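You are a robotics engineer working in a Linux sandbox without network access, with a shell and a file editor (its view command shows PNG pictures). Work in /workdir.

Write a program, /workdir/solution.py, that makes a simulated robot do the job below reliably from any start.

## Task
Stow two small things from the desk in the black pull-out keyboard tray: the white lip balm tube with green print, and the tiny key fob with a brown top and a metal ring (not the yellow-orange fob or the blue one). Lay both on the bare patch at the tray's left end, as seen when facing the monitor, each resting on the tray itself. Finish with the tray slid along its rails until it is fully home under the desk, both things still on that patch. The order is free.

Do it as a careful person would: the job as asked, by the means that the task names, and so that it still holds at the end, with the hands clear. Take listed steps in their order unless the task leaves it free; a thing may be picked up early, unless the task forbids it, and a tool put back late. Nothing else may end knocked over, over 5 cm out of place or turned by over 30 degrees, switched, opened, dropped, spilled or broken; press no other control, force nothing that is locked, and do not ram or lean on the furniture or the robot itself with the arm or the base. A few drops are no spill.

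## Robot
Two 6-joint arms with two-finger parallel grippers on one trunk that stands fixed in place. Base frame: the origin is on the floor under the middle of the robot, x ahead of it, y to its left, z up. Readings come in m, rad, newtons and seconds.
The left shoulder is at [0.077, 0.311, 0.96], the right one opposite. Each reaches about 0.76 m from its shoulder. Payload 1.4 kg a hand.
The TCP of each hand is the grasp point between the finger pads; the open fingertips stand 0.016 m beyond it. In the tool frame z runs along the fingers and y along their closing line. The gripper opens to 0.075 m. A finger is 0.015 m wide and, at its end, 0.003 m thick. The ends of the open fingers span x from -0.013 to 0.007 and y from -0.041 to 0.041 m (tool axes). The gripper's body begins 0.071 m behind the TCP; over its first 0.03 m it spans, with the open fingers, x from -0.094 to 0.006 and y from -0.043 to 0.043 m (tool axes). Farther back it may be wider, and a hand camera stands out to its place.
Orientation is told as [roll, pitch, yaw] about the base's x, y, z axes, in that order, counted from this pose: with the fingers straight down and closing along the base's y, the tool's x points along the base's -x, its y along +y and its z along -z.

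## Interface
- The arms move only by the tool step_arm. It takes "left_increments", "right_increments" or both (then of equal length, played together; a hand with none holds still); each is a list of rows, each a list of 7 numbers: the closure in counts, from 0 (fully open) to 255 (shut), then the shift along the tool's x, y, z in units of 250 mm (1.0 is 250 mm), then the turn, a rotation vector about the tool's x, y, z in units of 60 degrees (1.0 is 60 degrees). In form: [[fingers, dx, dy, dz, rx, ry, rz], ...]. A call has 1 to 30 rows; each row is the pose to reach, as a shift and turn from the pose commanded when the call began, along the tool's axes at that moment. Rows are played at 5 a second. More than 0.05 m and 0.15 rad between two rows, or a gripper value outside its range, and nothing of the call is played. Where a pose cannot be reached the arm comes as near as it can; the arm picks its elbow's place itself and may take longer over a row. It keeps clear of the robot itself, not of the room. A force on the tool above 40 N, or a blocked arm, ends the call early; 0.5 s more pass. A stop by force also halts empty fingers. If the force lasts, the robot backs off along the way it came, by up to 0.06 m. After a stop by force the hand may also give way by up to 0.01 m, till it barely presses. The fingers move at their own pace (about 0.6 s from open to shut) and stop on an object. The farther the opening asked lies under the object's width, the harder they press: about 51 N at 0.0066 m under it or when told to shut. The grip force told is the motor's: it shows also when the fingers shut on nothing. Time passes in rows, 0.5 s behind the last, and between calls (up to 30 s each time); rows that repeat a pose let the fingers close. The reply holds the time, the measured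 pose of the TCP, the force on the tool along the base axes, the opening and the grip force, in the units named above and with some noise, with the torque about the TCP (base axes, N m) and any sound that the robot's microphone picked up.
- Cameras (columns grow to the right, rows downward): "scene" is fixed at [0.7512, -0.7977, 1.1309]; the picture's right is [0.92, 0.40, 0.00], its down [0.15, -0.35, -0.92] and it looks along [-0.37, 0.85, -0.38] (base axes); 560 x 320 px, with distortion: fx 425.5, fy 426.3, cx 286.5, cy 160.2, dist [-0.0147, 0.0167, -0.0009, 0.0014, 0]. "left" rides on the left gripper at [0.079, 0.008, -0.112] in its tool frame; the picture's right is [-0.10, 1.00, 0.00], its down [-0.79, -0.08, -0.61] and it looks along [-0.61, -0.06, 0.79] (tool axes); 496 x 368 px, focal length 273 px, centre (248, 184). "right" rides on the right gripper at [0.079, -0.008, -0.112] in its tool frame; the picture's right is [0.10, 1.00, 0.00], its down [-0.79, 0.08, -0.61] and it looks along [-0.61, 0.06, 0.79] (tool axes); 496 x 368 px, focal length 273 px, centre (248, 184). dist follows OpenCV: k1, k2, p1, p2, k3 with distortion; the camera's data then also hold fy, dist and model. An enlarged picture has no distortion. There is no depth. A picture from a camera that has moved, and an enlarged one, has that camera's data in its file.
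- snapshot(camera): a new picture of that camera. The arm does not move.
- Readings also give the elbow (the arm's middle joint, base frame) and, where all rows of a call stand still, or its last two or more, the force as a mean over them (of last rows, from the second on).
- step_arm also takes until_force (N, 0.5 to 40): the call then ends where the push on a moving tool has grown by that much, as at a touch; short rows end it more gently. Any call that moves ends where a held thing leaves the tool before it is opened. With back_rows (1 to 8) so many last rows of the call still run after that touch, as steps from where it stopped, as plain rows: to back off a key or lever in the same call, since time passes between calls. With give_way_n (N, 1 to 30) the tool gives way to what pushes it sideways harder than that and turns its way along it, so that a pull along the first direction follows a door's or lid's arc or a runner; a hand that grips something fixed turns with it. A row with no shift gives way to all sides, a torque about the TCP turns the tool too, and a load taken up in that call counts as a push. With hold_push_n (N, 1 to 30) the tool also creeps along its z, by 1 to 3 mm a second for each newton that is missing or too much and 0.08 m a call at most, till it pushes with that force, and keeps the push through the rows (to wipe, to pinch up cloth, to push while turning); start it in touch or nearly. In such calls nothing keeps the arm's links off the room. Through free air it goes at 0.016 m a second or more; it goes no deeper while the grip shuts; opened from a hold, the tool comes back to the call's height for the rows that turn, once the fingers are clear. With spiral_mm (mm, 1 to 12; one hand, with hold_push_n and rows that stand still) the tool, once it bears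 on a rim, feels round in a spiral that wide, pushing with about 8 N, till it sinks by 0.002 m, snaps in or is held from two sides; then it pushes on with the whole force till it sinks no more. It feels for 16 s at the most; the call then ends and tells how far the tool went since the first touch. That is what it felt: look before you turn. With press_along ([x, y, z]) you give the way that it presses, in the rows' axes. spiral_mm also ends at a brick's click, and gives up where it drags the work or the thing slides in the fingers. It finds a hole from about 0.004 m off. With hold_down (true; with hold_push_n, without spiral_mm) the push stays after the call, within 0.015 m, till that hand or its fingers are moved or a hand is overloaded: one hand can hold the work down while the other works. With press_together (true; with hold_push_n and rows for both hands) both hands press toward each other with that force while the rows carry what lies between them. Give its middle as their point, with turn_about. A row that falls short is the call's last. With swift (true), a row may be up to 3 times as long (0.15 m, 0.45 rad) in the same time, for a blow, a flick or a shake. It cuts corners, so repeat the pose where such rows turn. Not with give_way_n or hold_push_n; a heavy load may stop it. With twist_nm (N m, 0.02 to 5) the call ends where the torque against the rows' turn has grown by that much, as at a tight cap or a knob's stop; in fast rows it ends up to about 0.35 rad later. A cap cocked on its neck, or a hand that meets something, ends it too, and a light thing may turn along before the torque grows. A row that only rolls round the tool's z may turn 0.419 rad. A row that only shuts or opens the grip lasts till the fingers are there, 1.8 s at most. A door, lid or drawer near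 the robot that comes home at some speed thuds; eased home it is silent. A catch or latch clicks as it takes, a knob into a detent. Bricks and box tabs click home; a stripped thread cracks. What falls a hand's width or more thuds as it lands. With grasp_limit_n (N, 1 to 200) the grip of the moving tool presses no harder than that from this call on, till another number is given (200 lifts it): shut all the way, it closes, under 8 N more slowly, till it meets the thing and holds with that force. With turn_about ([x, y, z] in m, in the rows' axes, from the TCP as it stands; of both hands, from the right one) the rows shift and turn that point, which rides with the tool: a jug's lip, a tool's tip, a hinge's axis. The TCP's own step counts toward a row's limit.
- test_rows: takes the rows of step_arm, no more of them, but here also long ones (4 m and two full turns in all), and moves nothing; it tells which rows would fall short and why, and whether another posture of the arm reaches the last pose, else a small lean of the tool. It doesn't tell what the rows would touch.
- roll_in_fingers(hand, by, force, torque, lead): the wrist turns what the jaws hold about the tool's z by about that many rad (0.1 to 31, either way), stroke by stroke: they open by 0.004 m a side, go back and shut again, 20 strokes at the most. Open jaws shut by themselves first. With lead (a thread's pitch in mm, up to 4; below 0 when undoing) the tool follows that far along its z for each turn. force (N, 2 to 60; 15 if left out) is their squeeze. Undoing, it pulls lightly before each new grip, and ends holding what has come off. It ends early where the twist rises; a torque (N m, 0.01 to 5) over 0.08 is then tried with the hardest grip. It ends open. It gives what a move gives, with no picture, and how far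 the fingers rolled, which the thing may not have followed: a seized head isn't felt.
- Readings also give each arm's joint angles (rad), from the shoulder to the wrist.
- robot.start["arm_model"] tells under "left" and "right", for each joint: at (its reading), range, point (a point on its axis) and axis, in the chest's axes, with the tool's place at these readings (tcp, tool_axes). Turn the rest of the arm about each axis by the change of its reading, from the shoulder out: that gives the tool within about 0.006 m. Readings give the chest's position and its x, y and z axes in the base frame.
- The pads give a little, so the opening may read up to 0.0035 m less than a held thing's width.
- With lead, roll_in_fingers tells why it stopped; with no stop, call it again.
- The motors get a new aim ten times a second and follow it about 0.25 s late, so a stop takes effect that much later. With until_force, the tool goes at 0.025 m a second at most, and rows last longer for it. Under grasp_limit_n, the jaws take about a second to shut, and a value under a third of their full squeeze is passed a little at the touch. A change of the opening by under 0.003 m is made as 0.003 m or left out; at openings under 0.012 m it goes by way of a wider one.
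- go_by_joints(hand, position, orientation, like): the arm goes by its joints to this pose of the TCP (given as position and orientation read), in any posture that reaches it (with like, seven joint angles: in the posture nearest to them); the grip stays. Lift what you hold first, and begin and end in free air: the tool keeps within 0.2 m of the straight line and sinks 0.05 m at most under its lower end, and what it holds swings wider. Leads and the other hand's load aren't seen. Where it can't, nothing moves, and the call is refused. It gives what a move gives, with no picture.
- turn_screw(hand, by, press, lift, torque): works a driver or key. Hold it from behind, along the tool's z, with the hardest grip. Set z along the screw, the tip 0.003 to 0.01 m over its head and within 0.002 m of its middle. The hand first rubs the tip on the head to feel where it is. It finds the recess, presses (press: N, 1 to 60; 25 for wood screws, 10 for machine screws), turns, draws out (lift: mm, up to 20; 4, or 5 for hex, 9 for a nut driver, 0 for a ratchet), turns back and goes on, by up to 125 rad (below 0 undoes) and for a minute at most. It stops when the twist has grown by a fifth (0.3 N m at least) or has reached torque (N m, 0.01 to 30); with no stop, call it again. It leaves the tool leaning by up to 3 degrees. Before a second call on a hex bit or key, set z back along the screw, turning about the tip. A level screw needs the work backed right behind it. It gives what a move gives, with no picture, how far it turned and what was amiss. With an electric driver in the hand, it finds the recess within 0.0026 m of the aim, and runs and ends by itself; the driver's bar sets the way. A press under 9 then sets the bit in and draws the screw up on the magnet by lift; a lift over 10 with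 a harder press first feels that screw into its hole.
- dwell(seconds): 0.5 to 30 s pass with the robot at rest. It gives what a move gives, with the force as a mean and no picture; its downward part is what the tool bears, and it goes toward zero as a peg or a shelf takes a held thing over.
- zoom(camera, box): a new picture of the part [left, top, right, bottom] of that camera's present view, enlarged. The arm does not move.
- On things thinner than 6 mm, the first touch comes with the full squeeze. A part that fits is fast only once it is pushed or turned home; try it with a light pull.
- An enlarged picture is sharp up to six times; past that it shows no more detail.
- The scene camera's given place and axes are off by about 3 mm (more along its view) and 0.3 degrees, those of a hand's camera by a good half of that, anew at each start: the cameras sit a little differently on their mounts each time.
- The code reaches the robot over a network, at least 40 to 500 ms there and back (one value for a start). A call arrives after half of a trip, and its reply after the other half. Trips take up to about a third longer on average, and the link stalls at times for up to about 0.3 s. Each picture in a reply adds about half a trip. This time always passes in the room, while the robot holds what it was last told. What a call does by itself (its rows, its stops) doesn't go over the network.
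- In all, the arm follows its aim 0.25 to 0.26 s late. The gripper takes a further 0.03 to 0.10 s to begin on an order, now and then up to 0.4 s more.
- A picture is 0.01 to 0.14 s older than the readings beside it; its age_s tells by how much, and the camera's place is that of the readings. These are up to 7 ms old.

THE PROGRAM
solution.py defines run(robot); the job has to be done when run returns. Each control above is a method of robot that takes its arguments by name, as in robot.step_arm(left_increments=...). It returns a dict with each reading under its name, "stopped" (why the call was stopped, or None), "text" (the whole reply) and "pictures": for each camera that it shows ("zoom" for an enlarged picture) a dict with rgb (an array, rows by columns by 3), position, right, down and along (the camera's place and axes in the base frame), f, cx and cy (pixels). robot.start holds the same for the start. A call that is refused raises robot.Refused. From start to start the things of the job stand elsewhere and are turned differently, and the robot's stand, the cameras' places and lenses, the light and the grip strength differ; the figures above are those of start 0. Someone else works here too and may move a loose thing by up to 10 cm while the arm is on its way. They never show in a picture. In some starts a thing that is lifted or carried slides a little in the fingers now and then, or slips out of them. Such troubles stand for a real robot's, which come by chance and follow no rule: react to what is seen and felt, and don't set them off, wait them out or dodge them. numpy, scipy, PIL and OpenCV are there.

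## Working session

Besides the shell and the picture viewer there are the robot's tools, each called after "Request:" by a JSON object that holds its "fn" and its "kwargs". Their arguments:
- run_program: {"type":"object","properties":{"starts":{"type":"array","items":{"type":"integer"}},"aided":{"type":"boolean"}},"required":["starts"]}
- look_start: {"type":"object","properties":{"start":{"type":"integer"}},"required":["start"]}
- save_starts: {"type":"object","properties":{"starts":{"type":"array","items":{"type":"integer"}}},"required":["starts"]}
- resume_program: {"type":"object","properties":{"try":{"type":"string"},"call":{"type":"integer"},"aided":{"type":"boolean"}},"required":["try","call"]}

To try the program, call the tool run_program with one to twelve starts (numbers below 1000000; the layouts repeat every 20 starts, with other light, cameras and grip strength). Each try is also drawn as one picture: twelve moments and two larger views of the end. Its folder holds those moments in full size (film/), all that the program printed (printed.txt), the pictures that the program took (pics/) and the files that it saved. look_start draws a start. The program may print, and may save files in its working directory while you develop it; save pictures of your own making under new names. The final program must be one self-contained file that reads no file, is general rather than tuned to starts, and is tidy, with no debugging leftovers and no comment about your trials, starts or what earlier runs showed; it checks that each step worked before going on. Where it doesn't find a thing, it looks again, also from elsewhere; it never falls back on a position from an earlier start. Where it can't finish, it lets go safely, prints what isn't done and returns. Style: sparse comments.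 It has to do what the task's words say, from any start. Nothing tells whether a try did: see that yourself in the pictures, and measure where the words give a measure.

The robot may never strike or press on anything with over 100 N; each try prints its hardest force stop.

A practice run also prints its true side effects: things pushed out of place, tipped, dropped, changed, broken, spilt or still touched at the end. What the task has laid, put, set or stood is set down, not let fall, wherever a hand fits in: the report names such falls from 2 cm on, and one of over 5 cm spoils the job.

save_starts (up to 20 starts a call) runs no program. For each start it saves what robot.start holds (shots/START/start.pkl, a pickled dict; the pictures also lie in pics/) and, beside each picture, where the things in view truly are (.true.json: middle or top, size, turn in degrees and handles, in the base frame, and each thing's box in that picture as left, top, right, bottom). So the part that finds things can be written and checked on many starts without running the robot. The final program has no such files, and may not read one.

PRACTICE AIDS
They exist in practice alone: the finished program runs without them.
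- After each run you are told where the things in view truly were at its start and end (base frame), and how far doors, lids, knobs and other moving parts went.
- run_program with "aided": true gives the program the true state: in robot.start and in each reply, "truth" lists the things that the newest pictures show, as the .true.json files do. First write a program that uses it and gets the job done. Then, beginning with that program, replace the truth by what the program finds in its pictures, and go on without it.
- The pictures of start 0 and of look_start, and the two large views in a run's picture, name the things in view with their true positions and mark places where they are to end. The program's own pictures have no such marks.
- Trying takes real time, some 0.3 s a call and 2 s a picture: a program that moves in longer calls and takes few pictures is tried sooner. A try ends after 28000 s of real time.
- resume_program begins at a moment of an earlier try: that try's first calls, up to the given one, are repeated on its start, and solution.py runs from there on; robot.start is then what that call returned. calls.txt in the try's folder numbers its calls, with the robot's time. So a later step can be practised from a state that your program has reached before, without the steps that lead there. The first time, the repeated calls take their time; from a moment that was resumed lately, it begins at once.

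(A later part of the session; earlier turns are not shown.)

Request:
{"fn": "run_program", "kwargs": {"starts": [21,31,36,12,17,20], "aided": true}}

```text
start 21: the program ran to its end; ended at 263 s after 175 calls; force stops 1, the hardest at 40 N; side effects: none; picture: runs/010_start21/film.png
truly, at the start (base frame, m): lip balm middle [0.467, 0.169, 0.715], turned -45.0 degrees; keyboard tray top [0.487, -0.048, 0.568], turned -45.0 degrees; brown key fob middle [0.418, 0.339, 0.712], turned -71.0 degrees; keyboard tray middle [0.714, -0.213, 0.558], slid to 0.24 (shut 0.0, open 0.24); lip balm cap middle [0.448, 0.15, 0.715], turned -45.0 degrees; brown key fob's button middle [0.432, 0.331, 0.72], slid to -0.0 (shut 0.0, open 0.004); left clamp knob middle [0.513, 0.091, 0.637], turned to 0.0 degrees (shut 0.0, open 90.0); microphone boom swivel middle [0.514, 0.512, 0.977], turned to -0.0 degrees (shut 0.0, open 60.0); white remote control middle [0.659, 0.232, 0.715], turned 72.0 degrees; microphone boom middle [0.542, 0.527, 1.003], turned to -0.0 degrees (shut 0.0, open 35.0); microphone stand middle [0.536, 0.527, 0.834], turned -45.0 degrees; left speaker grille middle [0.733, 0.394, 0.849], turned -44.0 degrees
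truly, at the end (base frame, m): lip balm middle [0.628, 0.114, 0.576], turned -38.0 degrees; brown key fob middle [0.68, 0.128, 0.573], turned -133.0 degrees; keyboard tray middle [0.883, -0.044, 0.558], slid to -0.0 (shut 0.0, open 0.24); left clamp knob middle [0.513, 0.091, 0.637], turned to 0.0 degrees (shut 0.0, open 90.0); left ctrl key middle [0.666, 0.023, 0.593], slid to -0.0 (shut 0.0, open 0.004); system key middle [0.683, 0.006, 0.593], slid to -0.0 (shut 0.0, open 0.004); left Alt key middle [0.7, -0.011, 0.593], slid to -0.0 (shut 0.0, open 0.004); lip balm cap middle [0.612, 0.093, 0.576], turned -38.0 degrees; left shift key middle [0.686, 0.029, 0.594], slid to -0.0 (shut 0.0, open 0.004); Z key middle [0.708, 0.007, 0.594], slid to -0.0 (shut 0.0, open 0.004); caps lock key middle [0.696, 0.046, 0.595], slid to -0.0 (shut 0.0, open 0.004); space key middle [0.75, -0.062, 0.593], slid to -0.0 (shut 0.0, open 0.004); A key middle [0.715, 0.028, 0.595], slid to -0.0 (shut 0.0, open 0.004); S key middle [0.728, 0.014, 0.595], slid to -0.0 (shut 0.0, open 0.004); Tab key middle [0.708, 0.061, 0.597], slid to -0.0 (shut 0.0, open 0.004); Q key middle [0.725, 0.044, 0.597], slid to -0.0 (shut 0.0, open 0.004)
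truly, parts that move: keyboard tray slides from 0 (shut) to 240 (open) mm: 240 at the start, -0 to 240 on the way, -0 at the end; brown key fob's button slides from 0 (shut) to 4 (open) mm: -0 at the start, -0 to -0 on the way, -0 at the end; left clamp knob turns from 0 (shut) to 90 (open) degrees: 0 at the start, 0 to 0 on the way, 0 at the end; microphone boom swivel turns from 0 (shut) to 60 (open) degrees: -0 at the start, -0 to -0 on the way, -0 at the end; microphone boom turns from 0 (shut) to 35 (open) degrees: -0 at the start, -0 to -0 on the way, -0 at the end; left ctrl key slides from 0 (shut) to 4 (open) mm: -0 at the start, -0 to -0 on the way, -0 at the end; left shift key slides from 0 (shut) to 4 (open) mm: -0 at the start, -0 to -0 on the way, -0 at the end; caps lock key slides from 0 (shut) to 4 (open) mm: -0 at the start, -0 to -0 on the way, -0 at the end
[143 t202.8] push(<function Job.plan_push.<locals>.<lambda> at 0x7f26e1433e20>, 0.5641278290854814) -> False
   !! 173 ['stopped in row 5 (right hand): the force on the tool passed its limit at 40 N (the readings are from after the stop); the commanded pose is now the measured one']
Done: the key fob and the lip balm lie on the patch, and the tray is home.
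true origin in final frame [-0.0037  0.0053  0.568 ]

start 31: the program ran to its end; ended at 170 s after 118 calls; force stops 0; side effects: none; picture: runs/010_start31/film.png
truly, at the start (base frame, m): lip balm middle [0.432, 0.205, 0.715], turned -45.0 degrees; keyboard tray top [0.451, -0.013, 0.568], turned -45.0 degrees; brown key fob middle [0.414, 0.402, 0.712], turned -111.0 degrees; keyboard tray middle [0.678, -0.178, 0.558], slid to 0.24 (shut 0.0, open 0.24); lip balm cap middle [0.413, 0.186, 0.715], turned -45.0 degrees; brown key fob's button middle [0.419, 0.387, 0.72], slid to -0.0 (shut 0.0, open 0.004); microphone boom swivel middle [0.479, 0.547, 0.977], turned to -0.0 degrees (shut 0.0, open 60.0); microphone boom wing knob middle [0.459, 0.568, 0.979], turned to 0.0 degrees (shut 0.0, open 90.0); microphone boom middle [0.506, 0.563, 1.003], turned to -0.0 degrees (shut 0.0, open 35.0); left clamp knob middle [0.477, 0.127, 0.637], turned to 0.0 degrees (shut 0.0, open 90.0); white remote control middle [0.624, 0.267, 0.715], turned 72.0 degrees; microphone stand middle [0.501, 0.562, 0.834], turned -45.0 degrees; left speaker grille middle [0.697, 0.429, 0.849], turned -44.0 degrees; left ctrl key middle [0.461, -0.111, 0.593], slid to -0.0 (shut 0.0, open 0.004)
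truly, at the end (base frame, m): lip balm middle [0.41, -0.024, 0.576], turned -49.0 degrees; keyboard tray top [0.451, -0.013, 0.568], turned -45.0 degrees; brown key fob middle [0.503, 0.044, 0.573], turned -170.0 degrees; keyboard tray middle [0.678, -0.178, 0.558], slid to 0.24 (shut 0.0, open 0.24); lip balm cap middle [0.391, -0.042, 0.576], turned -49.0 degrees; left ctrl key middle [0.461, -0.111, 0.593], slid to -0.0 (shut 0.0, open 0.004); left shift key middle [0.482, -0.104, 0.594], slid to -0.0 (shut 0.0, open 0.004); caps lock key middle [0.492, -0.088, 0.595], slid to -0.0 (shut 0.0, open 0.004); Tab key middle [0.504, -0.073, 0.597], slid to -0.0 (shut 0.0, open 0.004); system key middle [0.478, -0.128, 0.593], slid to -0.0 (shut 0.0, open 0.004); tick key middle [0.514, -0.056, 0.598], slid to -0.0 (shut 0.0, open 0.004); A key middle [0.51, -0.106, 0.595], slid to -0.0 (shut 0.0, open 0.004); Q key middle [0.52, -0.09, 0.597], slid to -0.0 (shut 0.0, open 0.004); 1 key middle [0.527, -0.069, 0.598], slid to -0.0 (shut 0.0, open 0.004); Z key middle [0.503, -0.126, 0.594], slid to -0.0 (shut 0.0, open 0.004); escape key middle [0.531, -0.039, 0.6], slid to -0.0 (shut 0.0, open 0.004)
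truly, parts that move: keyboard tray slides from 0 (shut) to 240 (open) mm: 240 at the start, 240 to 240 on the way, 240 at the end; brown key fob's button slides from 0 (shut) to 4 (open) mm: -0 at the start, -0 to -0 on the way, -0 at the end; microphone boom swivel turns from 0 (shut) to 60 (open) degrees: -0 at the start, -0 to -0 on the way, -0 at the end; microphone boom wing knob turns from 0 (shut) to 90 (open) degrees: 0 at the start, 0 to 0 on the way, 0 at the end; microphone boom turns from 0 (shut) to 35 (open) degrees: -0 at the start, -0 to -0 on the way, -0 at the end; left clamp knob turns from 0 (shut) to 90 (open) degrees: 0 at the start, 0 to 0 on the way, 0 at the end; left ctrl key slides from 0 (shut) to 4 (open) mm: -0 at the start, -0 to -0 on the way, -0 at the end; left shift key slides from 0 (shut) to 4 (open) mm: -0 at the start, -0 to -0 on the way, -0 at the end
[100 t143.5] pick(key fob) -> None
[105 t150.8] hover(key fob, S(-0.0045 0.0556 147 lv0.5761 sc0.95 su0.23)) -> None
[105 t150.8] pick(key fob) -> None
[108 t156.3] hover(key fob, S(-0.0055 0.0580 147 lv0.5761 sc0.94 su0.22)) -> None
[108 t156.3] pick(key fob) -> None
[111 t160.0] hover(key fob, S(-0.0048 0.0582 155 lv0.5761 sc0.92 su0.23)) -> None
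[111 t160.0] pick(key fob) -> None
[114 t163.7] hover(key fob, S(-0.0051 0.0576 147 lv0.5761 sc0.94 su0.22)) -> None
[114 t163.7] pick(key fob) -> None
[117 t167.2] hover(key fob, S(-0.0051 0.0580 152 lv0.5761 sc0.93 su0.22)) -> None
[117 t167.2] pick(key fob) -> None
Not done (too many tries): the key fob isn't stowed, the tray isn't home.
true origin in final frame [-0.0077  0.0124  0.568 ]

start 36: the program ran to its end; ended at 222 s after 153 calls; force stops 1, the hardest at 40 N; side effects: none; picture: runs/010_start36/film.png
truly, at the start (base frame, m): lip balm middle [0.467, 0.17, 0.715], turned -45.0 degrees; keyboard tray top [0.487, -0.048, 0.568], turned -45.0 degrees; brown key fob middle [0.411, 0.405, 0.712], turned -153.0 degrees; keyboard tray middle [0.714, -0.213, 0.558], slid to 0.24 (shut 0.0, open 0.24); lip balm cap middle [0.448, 0.15, 0.715], turned -45.0 degrees; brown key fob's button middle [0.405, 0.391, 0.72], slid to -0.0 (shut 0.0, open 0.004); microphone boom swivel middle [0.514, 0.512, 0.977], turned to -0.0 degrees (shut 0.0, open 60.0); microphone boom middle [0.541, 0.528, 1.003], turned to -0.0 degrees (shut 0.0, open 35.0); left clamp knob middle [0.513, 0.091, 0.637], turned to 0.0 degrees (shut 0.0, open 90.0); white remote control middle [0.659, 0.232, 0.715], turned 72.0 degrees; microphone stand middle [0.536, 0.527, 0.834], turned -45.0 degrees; left ctrl key middle [0.497, -0.146, 0.593], slid to -0.0 (shut 0.0, open 0.004); left shift key middle [0.517, -0.14, 0.594], slid to -0.0 (shut 0.0, open 0.004); caps lock key middle [0.527, -0.123, 0.595], slid to -0.0 (shut 0.0, open 0.004); system key middle [0.514, -0.163, 0.593], slid to -0.0 (shut 0.0, open 0.004); Tab key middle [0.539, -0.108, 0.597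], slid to -0.0 (shut 0.0, open 0.004)
truly, at the end (base frame, m): lip balm middle [0.617, 0.112, 0.576], turned -51.0 degrees; brown key fob middle [0.729, 0.18, 0.573], turned -172.0 degrees; keyboard tray middle [0.883, -0.043, 0.558], slid to -0.0 (shut 0.0, open 0.24); left clamp knob middle [0.513, 0.091, 0.637], turned to 0.0 degrees (shut 0.0, open 90.0); lip balm cap middle [0.596, 0.095, 0.576], turned -51.0 degrees; left ctrl key middle [0.666, 0.023, 0.593], slid to -0.0 (shut 0.0, open 0.004); system key middle [0.683, 0.007, 0.593], slid to -0.0 (shut 0.0, open 0.004); left Alt key middle [0.7, -0.01, 0.593], slid to -0.0 (shut 0.0, open 0.004); left shift key middle [0.687, 0.03, 0.594], slid to -0.0 (shut 0.0, open 0.004); caps lock key middle [0.697, 0.047, 0.595], slid to -0.0 (shut 0.0, open 0.004); Tab key middle [0.709, 0.062, 0.597], slid to -0.0 (shut 0.0, open 0.004); space key middle [0.75, -0.061, 0.593], slid to -0.0 (shut 0.0, open 0.004); Q key middle [0.725, 0.045, 0.597], slid to -0.0 (shut 0.0, open 0.004); W key middle [0.739, 0.031, 0.597], slid to -0.0 (shut 0.0, open 0.004); tick key middle [0.719, 0.079, 0.598], slid to -0.0 (shut 0.0, open 0.004); 1 key middle [0.732, 0.065, 0.598], slid to -0.0 (shut 0.0, open 0.004)
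truly, parts that move: keyboard tray slides from 0 (shut) to 240 (open) mm: 240 at the start, -0 to 240 on the way, -0 at the end; brown key fob's button slides from 0 (shut) to 4 (open) mm: -0 at the start, -0 to -0 on the way, -0 at the end; microphone boom swivel turns from 0 (shut) to 60 (open) degrees: -0 at the start, -0 to -0 on the way, -0 at the end; microphone boom turns from 0 (shut) to 35 (open) degrees: -0 at the start, -0 to -0 on the way, -0 at the end; left clamp knob turns from 0 (shut) to 90 (open) degrees: 0 at the start, 0 to 0 on the way, 0 at the end; left ctrl key slides from 0 (shut) to 4 (open) mm: -0 at the start, -0 to -0 on the way, -0 at the end; left shift key slides from 0 (shut) to 4 (open) mm: -0 at the start, -0 to -0 on the way, -0 at the end; caps lock key slides from 0 (shut) to 4 (open) mm: -0 at the start, -0 to -0 on the way, -0 at the end
   !! 149 ['heard: thud']
   !! 151 ['stopped in row 5 (right hand): the force on the tool passed its limit at 40 N (the readings are from after the stop); the commanded pose is now the measured one']
Done: the key fob and the lip balm lie on the patch, and the tray is home.
true origin in final frame [-0.0211  0.0258  0.568 ]

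start 12: the program ran to its end; ended at 243 s after 169 calls; force stops 1, the hardest at 40 N; side effects: none; picture: runs/010_start12/film.png
truly, at the start (base frame, m): lip balm middle [0.361, 0.134, 0.715], turned -45.0 degrees; keyboard tray top [0.381, -0.083, 0.568], turned -45.0 degrees; brown key fob middle [0.367, 0.346, 0.712], turned -133.0 degrees; keyboard tray middle [0.608, -0.249, 0.558], slid to 0.24 (shut 0.0, open 0.24); lip balm cap middle [0.342, 0.115, 0.715], turned -45.0 degrees; microphone boom swivel middle [0.408, 0.477, 0.977], turned to -0.0 degrees (shut 0.0, open 60.0); brown key fob's button middle [0.367, 0.33, 0.72], slid to -0.0 (shut 0.0, open 0.004); white remote's on button middle [0.503, 0.213, 0.723], slid to -0.0 (shut 0.0, open 0.001); microphone boom middle [0.436, 0.492, 1.003], turned to -0.0 degrees (shut 0.0, open 35.0); white remote's cooler button middle [0.517, 0.199, 0.723], slid to -0.0 (shut 0.0, open 0.001); white remote's warmer button middle [0.523, 0.215, 0.723], slid to -0.0 (shut 0.0, open 0.001); left ctrl key middle [0.391, -0.182, 0.593], slid to -0.0 (shut 0.0, open 0.004); caps lock key middle [0.421, -0.158, 0.595], slid to -0.0 (shut 0.0, open 0.004); left shift key middle [0.411, -0.175, 0.594], slid to -0.0 (shut 0.0, open 0.004); Tab key middle [0.433, -0.143, 0.597], slid to -0.0 (shut 0.0, open 0.004); left clamp knob middle [0.407, 0.056, 0.637], turned to 0.0 degrees (shut 0.0, open 90.0)
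truly, at the end (base frame, m): lip balm middle [0.511, 0.071, 0.576], turned -47.0 degrees; keyboard tray top [0.55, 0.086, 0.568], turned -45.0 degrees; brown key fob middle [0.563, 0.112, 0.573], turned -161.0 degrees; keyboard tray middle [0.777, -0.079, 0.558], slid to -0.0 (shut 0.0, open 0.24); space key middle [0.644, -0.097, 0.593], slid to -0.0 (shut 0.0, open 0.004); left Alt key middle [0.594, -0.046, 0.593], slid to -0.0 (shut 0.0, open 0.004); right Alt key middle [0.694, -0.147, 0.593], slid to -0.0 (shut 0.0, open 0.004); system key middle [0.577, -0.029, 0.593], slid to -0.0 (shut 0.0, open 0.004); B key middle [0.656, -0.082, 0.594], slid to -0.0 (shut 0.0, open 0.004); V key middle [0.642, -0.068, 0.594], slid to -0.0 (shut 0.0, open 0.004); N key middle [0.669, -0.095, 0.594], slid to -0.0 (shut 0.0, open 0.004); C key middle [0.629, -0.055, 0.594], slid to -0.0 (shut 0.0, open 0.004); Fn key middle [0.711, -0.164, 0.593], slid to -0.0 (shut 0.0, open 0.004); M key middle [0.682, -0.109, 0.594], slid to -0.0 (shut 0.0, open 0.004); X key middle [0.616, -0.041, 0.594], slid to -0.0 (shut 0.0, open 0.004); comma key middle [0.696, -0.122, 0.594], slid to -0.0 (shut 0.0, open 0.004)
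truly, parts that move: keyboard tray slides from 0 (shut) to 240 (open) mm: 240 at the start, -0 to 240 on the way, -0 at the end; microphone boom swivel turns from 0 (shut) to 60 (open) degrees: -0 at the start, -0 to -0 on the way, -0 at the end; brown key fob's button slides from 0 (shut) to 4 (open) mm: -0 at the start, -0 to -0 on the way, -0 at the end; white remote's on button slides from 0 (shut) to 1 (open) mm: -0 at the start, -0 to -0 on the way, -0 at the end; microphone boom turns from 0 (shut) to 35 (open) degrees: -0 at the start, -0 to -0 on the way, -0 at the end; white remote's cooler button slides from 0 (shut) to 1 (open) mm: -0 at the start, -0 to -0 on the way, -0 at the end; white remote's warmer button slides from 0 (shut) to 1 (open) mm: -0 at the start, -0 to -0 on the way, -0 at the end; left ctrl key slides from 0 (shut) to 4 (open) mm: -0 at the start, -0 to -0 on the way, -0 at the end
[10 t21.0] spot(key fob, view) -> None |fob [-0.3107  0.2912  0.72  ] yaw -178 tilt 3 |balm [-0.1744  0.1431  0.715 ] yaw 91 tilt 90
[12 t23.1] spot(key fob, view) -> None |fob [-0.3221  0.3023  0.712 ] yaw -178 tilt 3 |balm [-0.1744  0.1431  0.715 ] yaw 91 tilt 90
   !! 165 ['heard: thud']
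   !! 167 ['stopped in row 6 (right hand): the force on the tool passed its limit at 40 N (the readings are from after the stop); the commanded pose is now the measured one']
Done: the key fob and the lip balm lie on the patch, and the tray is home.
true origin in final frame [-0.0051  0.013   0.568 ]

start 17: the program ran to its end; ended at 278 s after 191 calls; force stops 2, the hardest at 40 N; side effects: none; picture: runs/010_start17/film.png
truly, at the start (base frame, m): lip balm middle [0.467, 0.099, 0.715], turned -45.0 degrees; keyboard tray top [0.487, -0.119, 0.568], turned -45.0 degrees; brown key fob middle [0.465, 0.256, 0.712], turned 95.0 degrees; keyboard tray middle [0.714, -0.284, 0.558], slid to 0.24 (shut 0.0, open 0.24); microphone boom swivel middle [0.514, 0.441, 0.977], turned to -0.0 degrees (shut 0.0, open 60.0); microphone boom middle [0.542, 0.457, 1.003], turned to -0.0 degrees (shut 0.0, open 35.0); microphone stand middle [0.536, 0.456, 0.834], turned -45.0 degrees; lip balm cap middle [0.448, 0.079, 0.715], turned -45.0 degrees; left clamp knob middle [0.513, 0.021, 0.637], turned to 0.0 degrees (shut 0.0, open 90.0); left ctrl key middle [0.497, -0.217, 0.593], slid to -0.0 (shut 0.0, open 0.004); left shift key middle [0.517, -0.211, 0.594], slid to -0.0 (shut 0.0, open 0.004); caps lock key middle [0.527, -0.194, 0.595], slid to -0.0 (shut 0.0, open 0.004); brown key fob's button middle [0.453, 0.267, 0.72], slid to -0.0 (shut 0.0, open 0.004); Tab key middle [0.539, -0.179, 0.597], slid to -0.0 (shut 0.0, open 0.004); tick key middle [0.549, -0.162, 0.598], slid to -0.0 (shut 0.0, open 0.004); system key middle [0.514, -0.234, 0.593], slid to -0.0 (shut 0.0, open 0.004)
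truly, at the end (base frame, m): lip balm middle [0.622, 0.042, 0.576], turned 134.0 degrees; keyboard tray top [0.656, 0.051, 0.568], turned -45.0 degrees; brown key fob middle [0.666, 0.06, 0.573], turned 62.0 degrees; keyboard tray middle [0.883, -0.114, 0.558], slid to -0.0 (shut 0.0, open 0.24); left clamp knob middle [0.513, 0.021, 0.637], turned to 0.0 degrees (shut 0.0, open 90.0); left ctrl key middle [0.666, -0.048, 0.593], slid to -0.0 (shut 0.0, open 0.004); system key middle [0.683, -0.064, 0.593], slid to -0.0 (shut 0.0, open 0.004); left Alt key middle [0.7, -0.081, 0.593], slid to -0.0 (shut 0.0, open 0.004); lip balm cap middle [0.602, 0.024, 0.576], turned 134.0 degrees; left shift key middle [0.687, -0.041, 0.594], slid to -0.0 (shut 0.0, open 0.004); Z key middle [0.708, -0.063, 0.594], slid to -0.0 (shut 0.0, open 0.004); X key middle [0.722, -0.076, 0.594], slid to -0.0 (shut 0.0, open 0.004); C key middle [0.735, -0.09, 0.594], slid to -0.0 (shut 0.0, open 0.004); space key middle [0.75, -0.132, 0.593], slid to -0.0 (shut 0.0, open 0.004); caps lock key middle [0.697, -0.024, 0.595], slid to -0.0 (shut 0.0, open 0.004); A key middle [0.715, -0.043, 0.595], slid to -0.0 (shut 0.0, open 0.004)
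truly, parts that move: keyboard tray slides from 0 (shut) to 240 (open) mm: 240 at the start, -0 to 240 on the way, -0 at the end; microphone boom swivel turns from 0 (shut) to 60 (open) degrees: -0 at the start, -0 to -0 on the way, -0 at the end; microphone boom turns from 0 (shut) to 35 (open) degrees: -0 at the start, -0 to -0 on the way, -0 at the end; left clamp knob turns from 0 (shut) to 90 (open) degrees: 0 at the start, 0 to 0 on the way, 0 at the end; left ctrl key slides from 0 (shut) to 4 (open) mm: -0 at the start, -0 to -0 on the way, -0 at the end; left shift key slides from 0 (shut) to 4 (open) mm: -0 at the start, -0 to -0 on the way, -0 at the end; caps lock key slides from 0 (shut) to 4 (open) mm: -0 at the start, -0 to -0 on the way, -0 at the end; brown key fob's button slides from 0 (shut) to 4 (open) mm: -0 at the start, -0 to -0 on the way, -0 at the end
[8 t22.5] spot(key fob, view) -> None |fob [-0.2971  0.2402  0.72  ] yaw 50 tilt 3 |balm [-0.1672  0.1253  0.715 ] yaw 92 tilt 90
[10 t24.6] spot(key fob, view) -> None |fob [-0.2808  0.2411  0.712 ] yaw 50 tilt 3 |balm [-0.1672  0.1253  0.715 ] yaw 92 tilt 90
[12 t27.7] spot(key fob, view) -> None |fob [-0.2808  0.2411  0.712 ] yaw 50 tilt 3 |balm [-0.1672  0.1253  0.715 ] yaw 92 tilt 90
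   !! 171 ['stopped in row 6 (right hand): the force on the tool passed its limit at 40 N (the readings are from after the stop); the commanded pose is now the measured one']
[171 t239.5] push(<function Job.plan_push.<locals>.<lambda> at 0x7f482d86f6a0>, 0.567282817991575) -> False
   !! 189 ['stopped in row 7 (right hand): the force on the tool passed its limit at 40 N (the readings are from after the stop); the commanded pose is now the measured one']
Done: the key fob and the lip balm lie on the patch, and the tray is home.
true origin in final frame [ 0.0021 -0.0061  0.568 ]

start 20: the program ran to its end; ended at 216 s after 152 calls; force stops 0; side effects: none; picture: runs/010_start20/film.png
truly, at the start (base frame, m): lip balm middle [0.467, 0.099, 0.715], turned -45.0 degrees; keyboard tray top [0.487, -0.119, 0.568], turned -45.0 degrees; brown key fob middle [0.345, 0.227, 0.712], turned 57.0 degrees; keyboard tray middle [0.714, -0.284, 0.558], slid to 0.24 (shut 0.0, open 0.24); brown key fob's button middle [0.342, 0.243, 0.72], slid to -0.0 (shut 0.0, open 0.004); lip balm cap middle [0.448, 0.079, 0.715], turned -45.0 degrees; microphone boom swivel middle [0.514, 0.441, 0.977], turned to -0.0 degrees (shut 0.0, open 60.0); left ctrl key middle [0.497, -0.217, 0.593], slid to -0.0 (shut 0.0, open 0.004); microphone boom wing knob middle [0.494, 0.462, 0.979], turned to 0.0 degrees (shut 0.0, open 90.0); left shift key middle [0.517, -0.211, 0.594], slid to -0.0 (shut 0.0, open 0.004); system key middle [0.514, -0.234, 0.593], slid to -0.0 (shut 0.0, open 0.004); caps lock key middle [0.527, -0.194, 0.595], slid to -0.0 (shut 0.0, open 0.004); Tab key middle [0.539, -0.179, 0.597], slid to -0.0 (shut 0.0, open 0.004); left Alt key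 middle [0.53, -0.251, 0.593], slid to -0.0 (shut 0.0, open 0.004); Z key middle [0.539, -0.233, 0.594], slid to -0.0 (shut 0.0, open 0.004); A key middle [0.546, -0.212, 0.595], slid to -0.0 (shut 0.0, open 0.004)
truly, at the end (base frame, m): lip balm middle [0.625, 0.034, 0.576], turned 136.0 degrees; keyboard tray top [0.656, 0.051, 0.568], turned -45.0 degrees; brown key fob middle [0.674, 0.05, 0.573], turned 49.0 degrees; keyboard tray middle [0.883, -0.114, 0.558], slid to 0.0 (shut 0.0, open 0.24); left clamp knob middle [0.513, 0.021, 0.637], turned to 0.0 degrees (shut 0.0, open 90.0); left ctrl key middle [0.666, -0.048, 0.593], slid to -0.0 (shut 0.0, open 0.004); system key middle [0.683, -0.064, 0.593], slid to -0.0 (shut 0.0, open 0.004); lip balm cap middle [0.606, 0.015, 0.576], turned 136.0 degrees; left Alt key middle [0.7, -0.081, 0.593], slid to -0.0 (shut 0.0, open 0.004); left shift key middle [0.687, -0.041, 0.594], slid to -0.0 (shut 0.0, open 0.004); Z key middle [0.708, -0.063, 0.594], slid to -0.0 (shut 0.0, open 0.004); X key middle [0.722, -0.076, 0.594], slid to -0.0 (shut 0.0, open 0.004); C key middle [0.735, -0.09, 0.594], slid to -0.0 (shut 0.0, open 0.004); caps lock key middle [0.697, -0.024, 0.595], slid to -0.0 (shut 0.0, open 0.004); space key middle [0.75, -0.132, 0.593], slid to -0.0 (shut 0.0, open 0.004); A key middle [0.715, -0.043, 0.595], slid to -0.0 (shut 0.0, open 0.004)
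truly, parts that move: keyboard tray slides from 0 (shut) to 240 (open) mm: 240 at the start, -0 to 240 on the way, 0 at the end; brown key fob's button slides from 0 (shut) to 4 (open) mm: -0 at the start, -0 to -0 on the way, -0 at the end; microphone boom swivel turns from 0 (shut) to 60 (open) degrees: -0 at the start, -0 to -0 on the way, -0 at the end; left ctrl key slides from 0 (shut) to 4 (open) mm: -0 at the start, -0 to -0 on the way, -0 at the end; microphone boom wing knob turns from 0 (shut) to 90 (open) degrees: 0 at the start, 0 to 0 on the way, 0 at the end; left shift key slides from 0 (shut) to 4 (open) mm: -0 at the start, -0 to -0 on the way, -0 at the end; system key slides from 0 (shut) to 4 (open) mm: -0 at the start, -0 to -0 on the way, -0 at the end; caps lock key slides from 0 (shut) to 4 (open) mm: -0 at the start, -0 to -0 on the way, -0 at the end
Done: the key fob and the lip balm lie on the patch, and the tray is home.
true origin in final frame [-0.0071  0.0107  0.568 ]
```

```bash
cd /workdir; for r in 36 31; do echo == $r; grep -v "push \[" runs/010_start$r/trace.txt | sed -E 's/\|balm.*//' | cut -c1-200 | awk '/straddle\(key/{f=1} f' | head -52; done
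```

```text
== 36
[42 t48.2] straddle(key fob, S(-0.3894 0.2880 163 lv0.7070 sc0.78 su0.23)) -> S(-0.3960 0.2834 162 lv0.7063 sc0.88 su0.17) |fob [-0.3906  0.2766  0.72  ] yaw 162 tilt 3 
[43 t51.2] set_opening(0.0) -> True @[-0.3932  0.2876  0.7129](-17,-8,-1) d[-2. -2. -1.] F[2. 1. 1.] w0.0144 |fob [-0.3878  0.2823  0.721 ] yaw 162 tilt 6 
[43 t51.2] pick(key fob) -> (array([[ 0.9908,  0.    ,  0.1356],
       [-0.0016, -0.9999,  0.0119],
        cpu1.2
[43 t51.2] plan_place(key fob) -> [-0.0128  0.0261  0.576 ](-20,20,-12) cpu3.3
[45 t61.3] travel([-0.015  0.108  0.772](-21,24,-13), (-0.39, -0.02, 0.108, 0.3, 0.7669999999999999, 0.7969999999999999)) -> True @[-0.0144  0.1094  0.7775](-21,24,-14) d[-1. -1. -5.] F[-1.  1.  1.] w
[48 t66.7] settle([-0.0128  0.0261  0.61  ](-20,20,-12), 0.003) -> True @[-0.0116  0.0257  0.6103](-20,20,-12) d[-4.  1. -6.] F[-9. -1.  4.] w0.0144
[48 t66.7] carry([-0.0128  0.0261  0.576 ](-20,20,-12)) -> True
[58 t74.9] touch_down(0.5559999999999999) -> 0.5842297101124034 @[-0.0115  0.0265  0.5936](-20,20,-12) d[-4.  1. -1.] F[ 8.  0. -3.] w0.0144 |fob [-0.0318  0.0491  0.586 ] yaw 162 tilt 22
[59 t76.8] set_opening(0.042) -> True @[-0.0145  0.0292  0.5923](-20,20,-13) d[-1. -2.  4.] F[ 8. -1. -3.] w0.0425 |fob [-0.0276  0.0491  0.581 ] yaw 156 tilt 3
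[60 t78.5] let_go() -> None |fob [-0.0276  0.0491  0.581 ] yaw 156 tilt 3
[61 t79.2] travel([-0.0152  0.0271  0.6453](-20,19,-12)) -> True @[-0.0196  0.0284  0.6365](-20,19,-12) d[ 4. -1.  9.] F[ 6.  1. -3.] w0.0425
[62 t79.2] spot(key fob, view) -> S(-0.0023 0.0246 159 lv0.5842 sc0.83 su0.21) |fob [-0.0276  0.0491  0.581 ] yaw 156 tilt 3
[62 t79.2] check(key fob) -> None |fob [-0.0276  0.0491  0.581 ] yaw 156 tilt 3
[64 t89.0] travel([-0.1617  0.1456  0.8039](93,12,0)) -> True @[-0.1624  0.1447  0.806 ](92,12,0) d[ 1.  1. -2.] F[-5. -2.  1.] w0.0425 cpu1.3
[65 t89.0] spot(lip balm, view) -> S(-0.1710 0.1599 92 lv0.7070 sc0.99 su1.00) |fob [-0.0276  0.0491  0.581 ] yaw 156 tilt 3 
[66 t90.6] travel([-0.1709  0.1574  0.7587](92,12,0)) -> True @[-0.168   0.1579  0.7639](93,13,1) d[-3. -1. -5.] F[-4. -3.  2.] w0.0425
[67 t90.6] spot(lip balm, view) -> S(-0.1760 0.1604 92 lv0.7070 sc0.99 su1.00) |fob [-0.0276  0.0491  0.581 ] yaw 156 tilt 3 
[67 t90.6] hover(lip balm, S(-0.1622 0.1560 93 lv0.7070 sc0.98 su1.00)) -> S(-0.1760 0.1604 92 lv0.7070 sc0.99 su1.00) cpu1.9
[69 t92.7] settle([-0.176   0.1604  0.737 ](92,12,-0)) -> True @[-0.1752  0.1598  0.7379](92,12,1) d[-3.  0. -6.] F[-1. -0.  4.] w0.0425
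[78 t100.1] touch_down(0.695) -> 0.7142591659797902 @[-0.1781  0.1595  0.7216](92,12,-0) d[-1.  0. -1.] F[1. 0. 2.] w0.0425 |fob [-0.0276  0.0491  0.581 ] yaw 156 tilt 3 
[79 t100.1] straddle(lip balm, S(-0.1760 0.1604 92 lv0.7070 sc0.99 su1.00)) -> S(-0.1820 0.1561 92 lv0.7143 sc0.92 su1.00) |fob [-0.0276  0.0491  0.581 ] yaw 156 tilt 3 
[80 t103.3] set_opening(0.0) -> True @[-0.1784  0.1595  0.7211](92,12,-0) d[-0.  0. -0.] F[3. 1. 0.] w0.0154 |fob [-0.0276  0.0491  0.581 ] yaw 156 tilt 3 
[80 t103.3] pick(lip balm) -> (array([[-0.9797,  0.    , -0.2006],
       [-0.0006,  1.    ,  0.0029],
        cpu2.2
[80 t103.3] plan_place(lip balm) -> [-0.0238 -0.0367  0.576 ](90,12,16)
[82 t107.9] travel([-0.015  0.108  0.772](90,12,16), (-0.39, -0.02, 0.108, 0.3, 0.7669999999999999, 0.7969999999999999)) -> True @[-0.0194  0.1088  0.7725](90,12,16) d[ 4. -1. -1.] F[-9. -2.  1.] w0.0
[85 t114.1] settle([-0.0238 -0.0367  0.61  ](90,12,16), 0.003) -> True @[-0.023  -0.0369  0.6101](90,12,16) d[-1.  2. -6.] F[-7.  0.  2.] w0.0154
[85 t114.1] carry([-0.0238 -0.0367  0.576 ](90,12,16)) -> True
[93 t120.7] touch_down(0.5559999999999999) -> 0.5884051695656464 @[-0.0205 -0.0373  0.5976](90,12,17) d[-3.  2. -1.] F[10.  0. -4.] w0.0154 |fob [-0.0276  0.0491  0.581 ] yaw 156 tilt 3 
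[94 t122.7] set_opening(0.042) -> True @[-0.0281 -0.0359  0.5951](90,12,15) d[4. 0. 7.] F[ 6. -0. -5.] w0.0425 |fob [-0.0276  0.0491  0.581 ] yaw 156 tilt 3 
[95 t124.3] let_go() -> None |fob [-0.0276  0.0491  0.581 ] yaw 156 tilt 3 
[96 t125.1] travel([-0.0239 -0.0354  0.6481](90,12,16)) -> True @[-0.0281 -0.0358  0.6397](90,12,15) d[4. 0. 8.] F[ 5.  1. -4.] w0.0425
[97 t125.1] spot(lip balm, view) -> S(-0.0217 -0.0396 85 lv0.5884 sc0.95 su1.00) |fob [-0.0276  0.0491  0.581 ] yaw 156 tilt 3 
[97 t125.1] check(lip balm) -> None |fob [-0.0276  0.0491  0.581 ] yaw 156 tilt 3 
[99 t132.7] travel([-0.0152  0.0271  0.6453](-20,19,-12)) -> True @[-0.0131  0.0259  0.6516](-20,20,-12) d[-2.  1. -6.] F[-12.  -1.   3.] w0.0425
[100 t132.7] spot(key fob, view) -> S(-0.0034 0.0262 160 lv0.5842 sc0.80 su0.22) |fob [-0.0276  0.0491  0.581 ] yaw 156 tilt 3 
[100 t132.7] check(key fob) -> None |fob [-0.0276  0.0491  0.581 ] yaw 156 tilt 3 
[101 t138.7] travel([-0.27  0.02  0.88](70,10,-0)) -> True @[-0.2697  0.0207  0.8776](70,10,-0) d[-0. -1.  2.] F[3. 1. 0.] w0.0425
[102 t144.3] set_opening(0.0) -> True @[ 0.1003 -0.424   0.97  ](45,-0,0) d[-0. -0. -0.] F[ 0. -0. -0.] w0.0 |fob [-0.0109  0.1029  0.581 ] yaw 143 tilt 3 
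[103 t149.6] travel([ 0.025 -0.098  0.673](90,45,-0), (-0.05, 0.3, -0.35, -0.05, 0.7, 1.0)) -> True @[ 0.0255 -0.1004  0.6746](89,45,-0) d[-1.  2. -2.] F[-0. -1.  3.] w0.0
[104 t151.0] settle([ 0.025 -0.098  0.613](90,45,-0), 0.003) -> True @[ 0.0267 -0.0983  0.6145](89,45,-0) d[-2.  0. -2.] F[-2. -1.  3.] w0.0
[121 t164.8] touch_down(0.5559999999999999) -> 0.5674267388885817 @[ 0.0262 -0.0959  0.5766](90,46,-0) d[-1. -2. -0.] F[-0.  2. -3.] w0.0 |fob [-0.0116  0.1192  0.573 ] yaw 143 tilt 3 
[122 t166.0] feel_tray() -> 0.5604267388885817
[125 t170.6] settle([ 0.02   -0.153   0.5604](90,52,0)) -> True @[ 0.0197 -0.1534  0.5603](90,52,0) d[-0. -3. -2.] F[-0.  1.  1.] w0.0
   !! 149 ['heard: thud']
   !! 151 ['stopped in row 5 (right hand): the force on the tool passed its limit at 40 N (the readings are from after the stop); the commanded pose is now the measured one']
[151 t218.5] push(<function Job.plan_push.<locals>.<lambda> at 0x7f91bb1b3e20>, 0.5604267388885817) -> True
Done: the key fob and the lip balm lie on the patch, and the tray is home.
== 31
[25 t35.6] straddle(key fob, S(-0.3143 0.2767 -155 lv0.7070 sc0.93 su0.24)) -> S(-0.3162 0.2764 -156 lv0.7065 sc0.95 su0.22) |fob [-0.312  0.274  0.72 ] yaw -156 tilt 3 
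[26 t38.6] set_opening(0.0) -> True @[-0.3171  0.2741  0.7159](25,-9,-10) d[-2.  2.  0.] F[-2. -1.  2.] w0.0146 |fob [-0.312  0.274  0.72 ] yaw -159 tilt 4 
[26 t38.6] pick(key fob) -> (array([[ 0.9891,  0.    ,  0.1475],
       [-0.0248, -0.9858,  0.1664],
       
[26 t38.6] plan_place(key fob) -> [0.0099 0.0167 0.576 ](-20,12,-12) cpu1.5
[28 t46.0] travel([-0.015  0.108  0.772](-20,12,-12), (-0.39, -0.02, 0.108, 0.3, 0.7669999999999999, 0.7969999999999999)) -> True @[-0.0164  0.1105  0.7761](-20,12,-12) d[ 1. -2. -4.] F[-5. -0.  0.] w
[31 t51.4] settle([0.0099 0.0167 0.61  ](-20,12,-12), 0.003) -> True @[0.009  0.017  0.6087](-20,12,-12) d[-0. -0. -5.] F[-5.  0.  3.] w0.0147
[31 t51.4] carry([0.0099 0.0167 0.576 ](-20,12,-12)) -> True
[43 t61.9] touch_down(0.5559999999999999) -> 0.5761114399786739 @[0.0134 0.0173 0.5849](-20,12,-12) d[-5. -0. -1.] F[10.  1. -4.] w0.0146 |fob [0.0094 0.0279 0.585 ] yaw 159 tilt 18
[44 t63.9] set_opening(0.042) -> True @[0.0058 0.018  0.583 ](-20,11,-12) d[ 3. -1.  5.] F[ 7.  0. -3.] w0.0414 |fob [0.015 0.025 0.581] yaw 152 tilt 3
[45 t65.5] let_go() -> None |fob [0.015 0.025 0.581] yaw 152 tilt 3
[46 t66.3] travel([0.0087 0.017  0.636 ](-20,12,-12)) -> True @[0.0068 0.0188 0.6284](-20,11,-12) d[ 2. -2.  8.] F[ 6.  1. -3.] w0.0414
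[47 t66.3] spot(key fob, view) -> S(0.0183 0.0153 154 lv0.5761 sc0.86 su0.24) |fob [0.015 0.025 0.581] yaw 152 tilt 3
[47 t66.3] check(key fob) -> None |fob [0.015 0.025 0.581] yaw 152 tilt 3
[49 t76.4] travel([-0.167   0.1385  0.8039](94,12,-0)) -> True @[-0.1669  0.1379  0.8053](93,12,0) d[-0.  1. -1.] F[1. 1. 1.] w0.0414 cpu1.3
[50 t76.4] spot(lip balm, view) -> S(-0.1681 0.1509 93 lv0.7070 sc0.98 su1.00) |fob [0.015 0.025 0.581] yaw 152 tilt 3 
[51 t78.0] travel([-0.1679  0.1484  0.7587](93,12,-0)) -> True @[-0.1649  0.1495  0.764 ](94,13,1) d[-3. -1. -5.] F[-0. -1.  2.] w0.0414
[52 t78.0] spot(lip balm, view) -> S(-0.1698 0.1507 93 lv0.7070 sc0.98 su1.00) |fob [0.015 0.025 0.581] yaw 152 tilt 3 
[52 t78.0] hover(lip balm, S(-0.1677 0.1489 94 lv0.7070 sc0.97 su1.00)) -> S(-0.1698 0.1507 93 lv0.7070 sc0.98 su1.00) cpu1.9
[54 t80.2] settle([-0.1698  0.1507  0.737 ](93,12,-0)) -> True @[-0.1698  0.1507  0.7372](93,12,-0) d[-3. -1. -4.] F[ 0. -0.  1.] w0.0414
[65 t89.2] touch_down(0.695) -> 0.708919890409337 @[-0.1698  0.1509  0.7163](93,12,-0) d[-3. -2. -1.] F[ 2.  0. -1.] w0.0414 |fob [0.015 0.025 0.581] yaw 152 tilt 3 
[66 t89.2] straddle(lip balm, S(-0.1698 0.1507 93 lv0.7070 sc0.98 su1.00)) -> S(-0.1721 0.1496 93 lv0.7089 sc0.98 su1.00) |fob [0.015 0.025 0.581] yaw 152 tilt 3 
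[67 t92.2] set_opening(0.0) -> True @[-0.1728  0.149   0.7158](93,11,-1) d[-0.  0.  0.] F[-1. -2.  0.] w0.0154 |fob [0.015 0.025 0.581] yaw 152 tilt 3 
[67 t92.2] pick(lip balm) -> (array([[-0.978 , -0.    , -0.2085],
       [-0.0008,  1.    ,  0.0039],
        cpu2.1
[67 t92.2] plan_place(lip balm) -> [-0.024  -0.0388  0.576 ](90,12,-0)
[69 t97.5] travel([-0.015  0.108  0.772](91,12,4), (-0.39, -0.02, 0.108, 0.3, 0.7669999999999999, 0.7969999999999999)) -> True @[-0.014   0.1107  0.777 ](91,12,5) d[-1. -3. -5.] F[-9. -2.  0.] w0.0154
[72 t104.5] settle([-0.024  -0.0388  0.61  ](90,12,-0), 0.003) -> True @[-0.0231 -0.0388  0.6088](90,12,0) d[-4.  1. -4.] F[2. 1. 0.] w0.0154
[72 t104.5] carry([-0.024  -0.0388  0.576 ](90,12,-0)) -> True
[86 t118.3] touch_down(0.5559999999999999) -> 0.5721557892349685 @[-0.0236 -0.0382  0.5795](90,12,-0) d[-3.  0. -0.] F[ 6. -1. -2.] w0.0154 |fob [0.015 0.025 0.581] yaw 152 tilt 3 
[87 t120.3] set_opening(0.042) -> True @[-0.027  -0.0374  0.5794](90,12,-1) d[ 0. -0.  0.] F[ 2. -1. -1.] w0.0414 |fob [0.015 0.025 0.581] yaw 152 tilt 3 
[88 t122.0] let_go() -> None |fob [0.015 0.025 0.581] yaw 152 tilt 3 
[89 t122.8] travel([-0.027  -0.0378  0.6324](90,12,-1)) -> True @[-0.0306 -0.0372  0.6258](90,12,-1) d[ 4. -1.  7.] F[ 3. -1. -2.] w0.0416
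[90 t122.8] spot(lip balm, view) -> S(-0.0220 -0.0367 90 lv0.5722 sc0.98 su1.00) |fob [0.015 0.025 0.581] yaw 152 tilt 3 
[90 t122.8] check(lip balm) -> None |fob [0.015 0.025 0.581] yaw 152 tilt 3 
[92 t130.5] travel([0.0087 0.017  0.636 ](-20,12,-12)) -> True @[0.0058 0.0161 0.6323](-20,11,-12) d[3. 1. 4.] F[-5.  0.  1.] w0.0416
[93 t130.5] spot(key fob, view) -> S(-0.0092 0.0627 146 lv0.5761 sc0.89 su0.04) |fob [-0.0081  0.0739  0.581 ] yaw 145 tilt 3 
[93 t130.5] check(key fob) -> None |fob [-0.0081  0.0739  0.581 ] yaw 145 tilt 3 
[93 t130.5] hover(key fob, S(-0.0092 0.0627 146 lv0.5761 sc0.89 su0.04)) -> None
[93 t130.5] pick(key fob) -> None
[94 t132.5] let_go() -> None |fob [-0.0081  0.0739  0.581 ] yaw 145 tilt 3 
[96 t140.2] travel([ 0.   -0.06  0.68](90,5,-0)) -> True @[-0.0039 -0.0569  0.6734](90,5,-1) d[ 4. -3.  7.] F[ 5. -0. -1.] w0.0416
[97 t140.2] spot(key fob, view) -> S(-0.0049 0.0569 146 lv0.5761 sc0.93 su0.21) |fob [-0.0109  0.0895  0.573 ] yaw 145 tilt 3 
[97 t140.2] search(key fob) -> S(-0.0049 0.0569 146 lv0.5761 sc0.93 su0.21)
[97 t140.2] hover(key fob, S(-0.0049 0.0569 146 lv0.5761 sc0.93 su0.21)) -> None
[97 t140.2] pick(key fob) -> None
[98 t142.2] let_go() -> None |fob [-0.0109  0.0895  0.573 ] yaw 145 tilt 3 
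[99 t143.5] travel([ 0.   -0.06  0.68](90,5,-0)) -> True @[ 0.0014 -0.0574  0.6867](90,5,0) d[-1. -3. -7.] F[-1. -1.  1.] w0.0416
[100 t143.5] spot(key fob, view) -> S(-0.0047 0.0559 149 lv0.5761 sc0.94 su0.23) |fob [-0.0109  0.0895  0.573 ] yaw 145 tilt 3 
[100 t143.5] search(key fob) -> S(-0.0047 0.0559 149 lv0.5761 sc0.94 su0.23)
```

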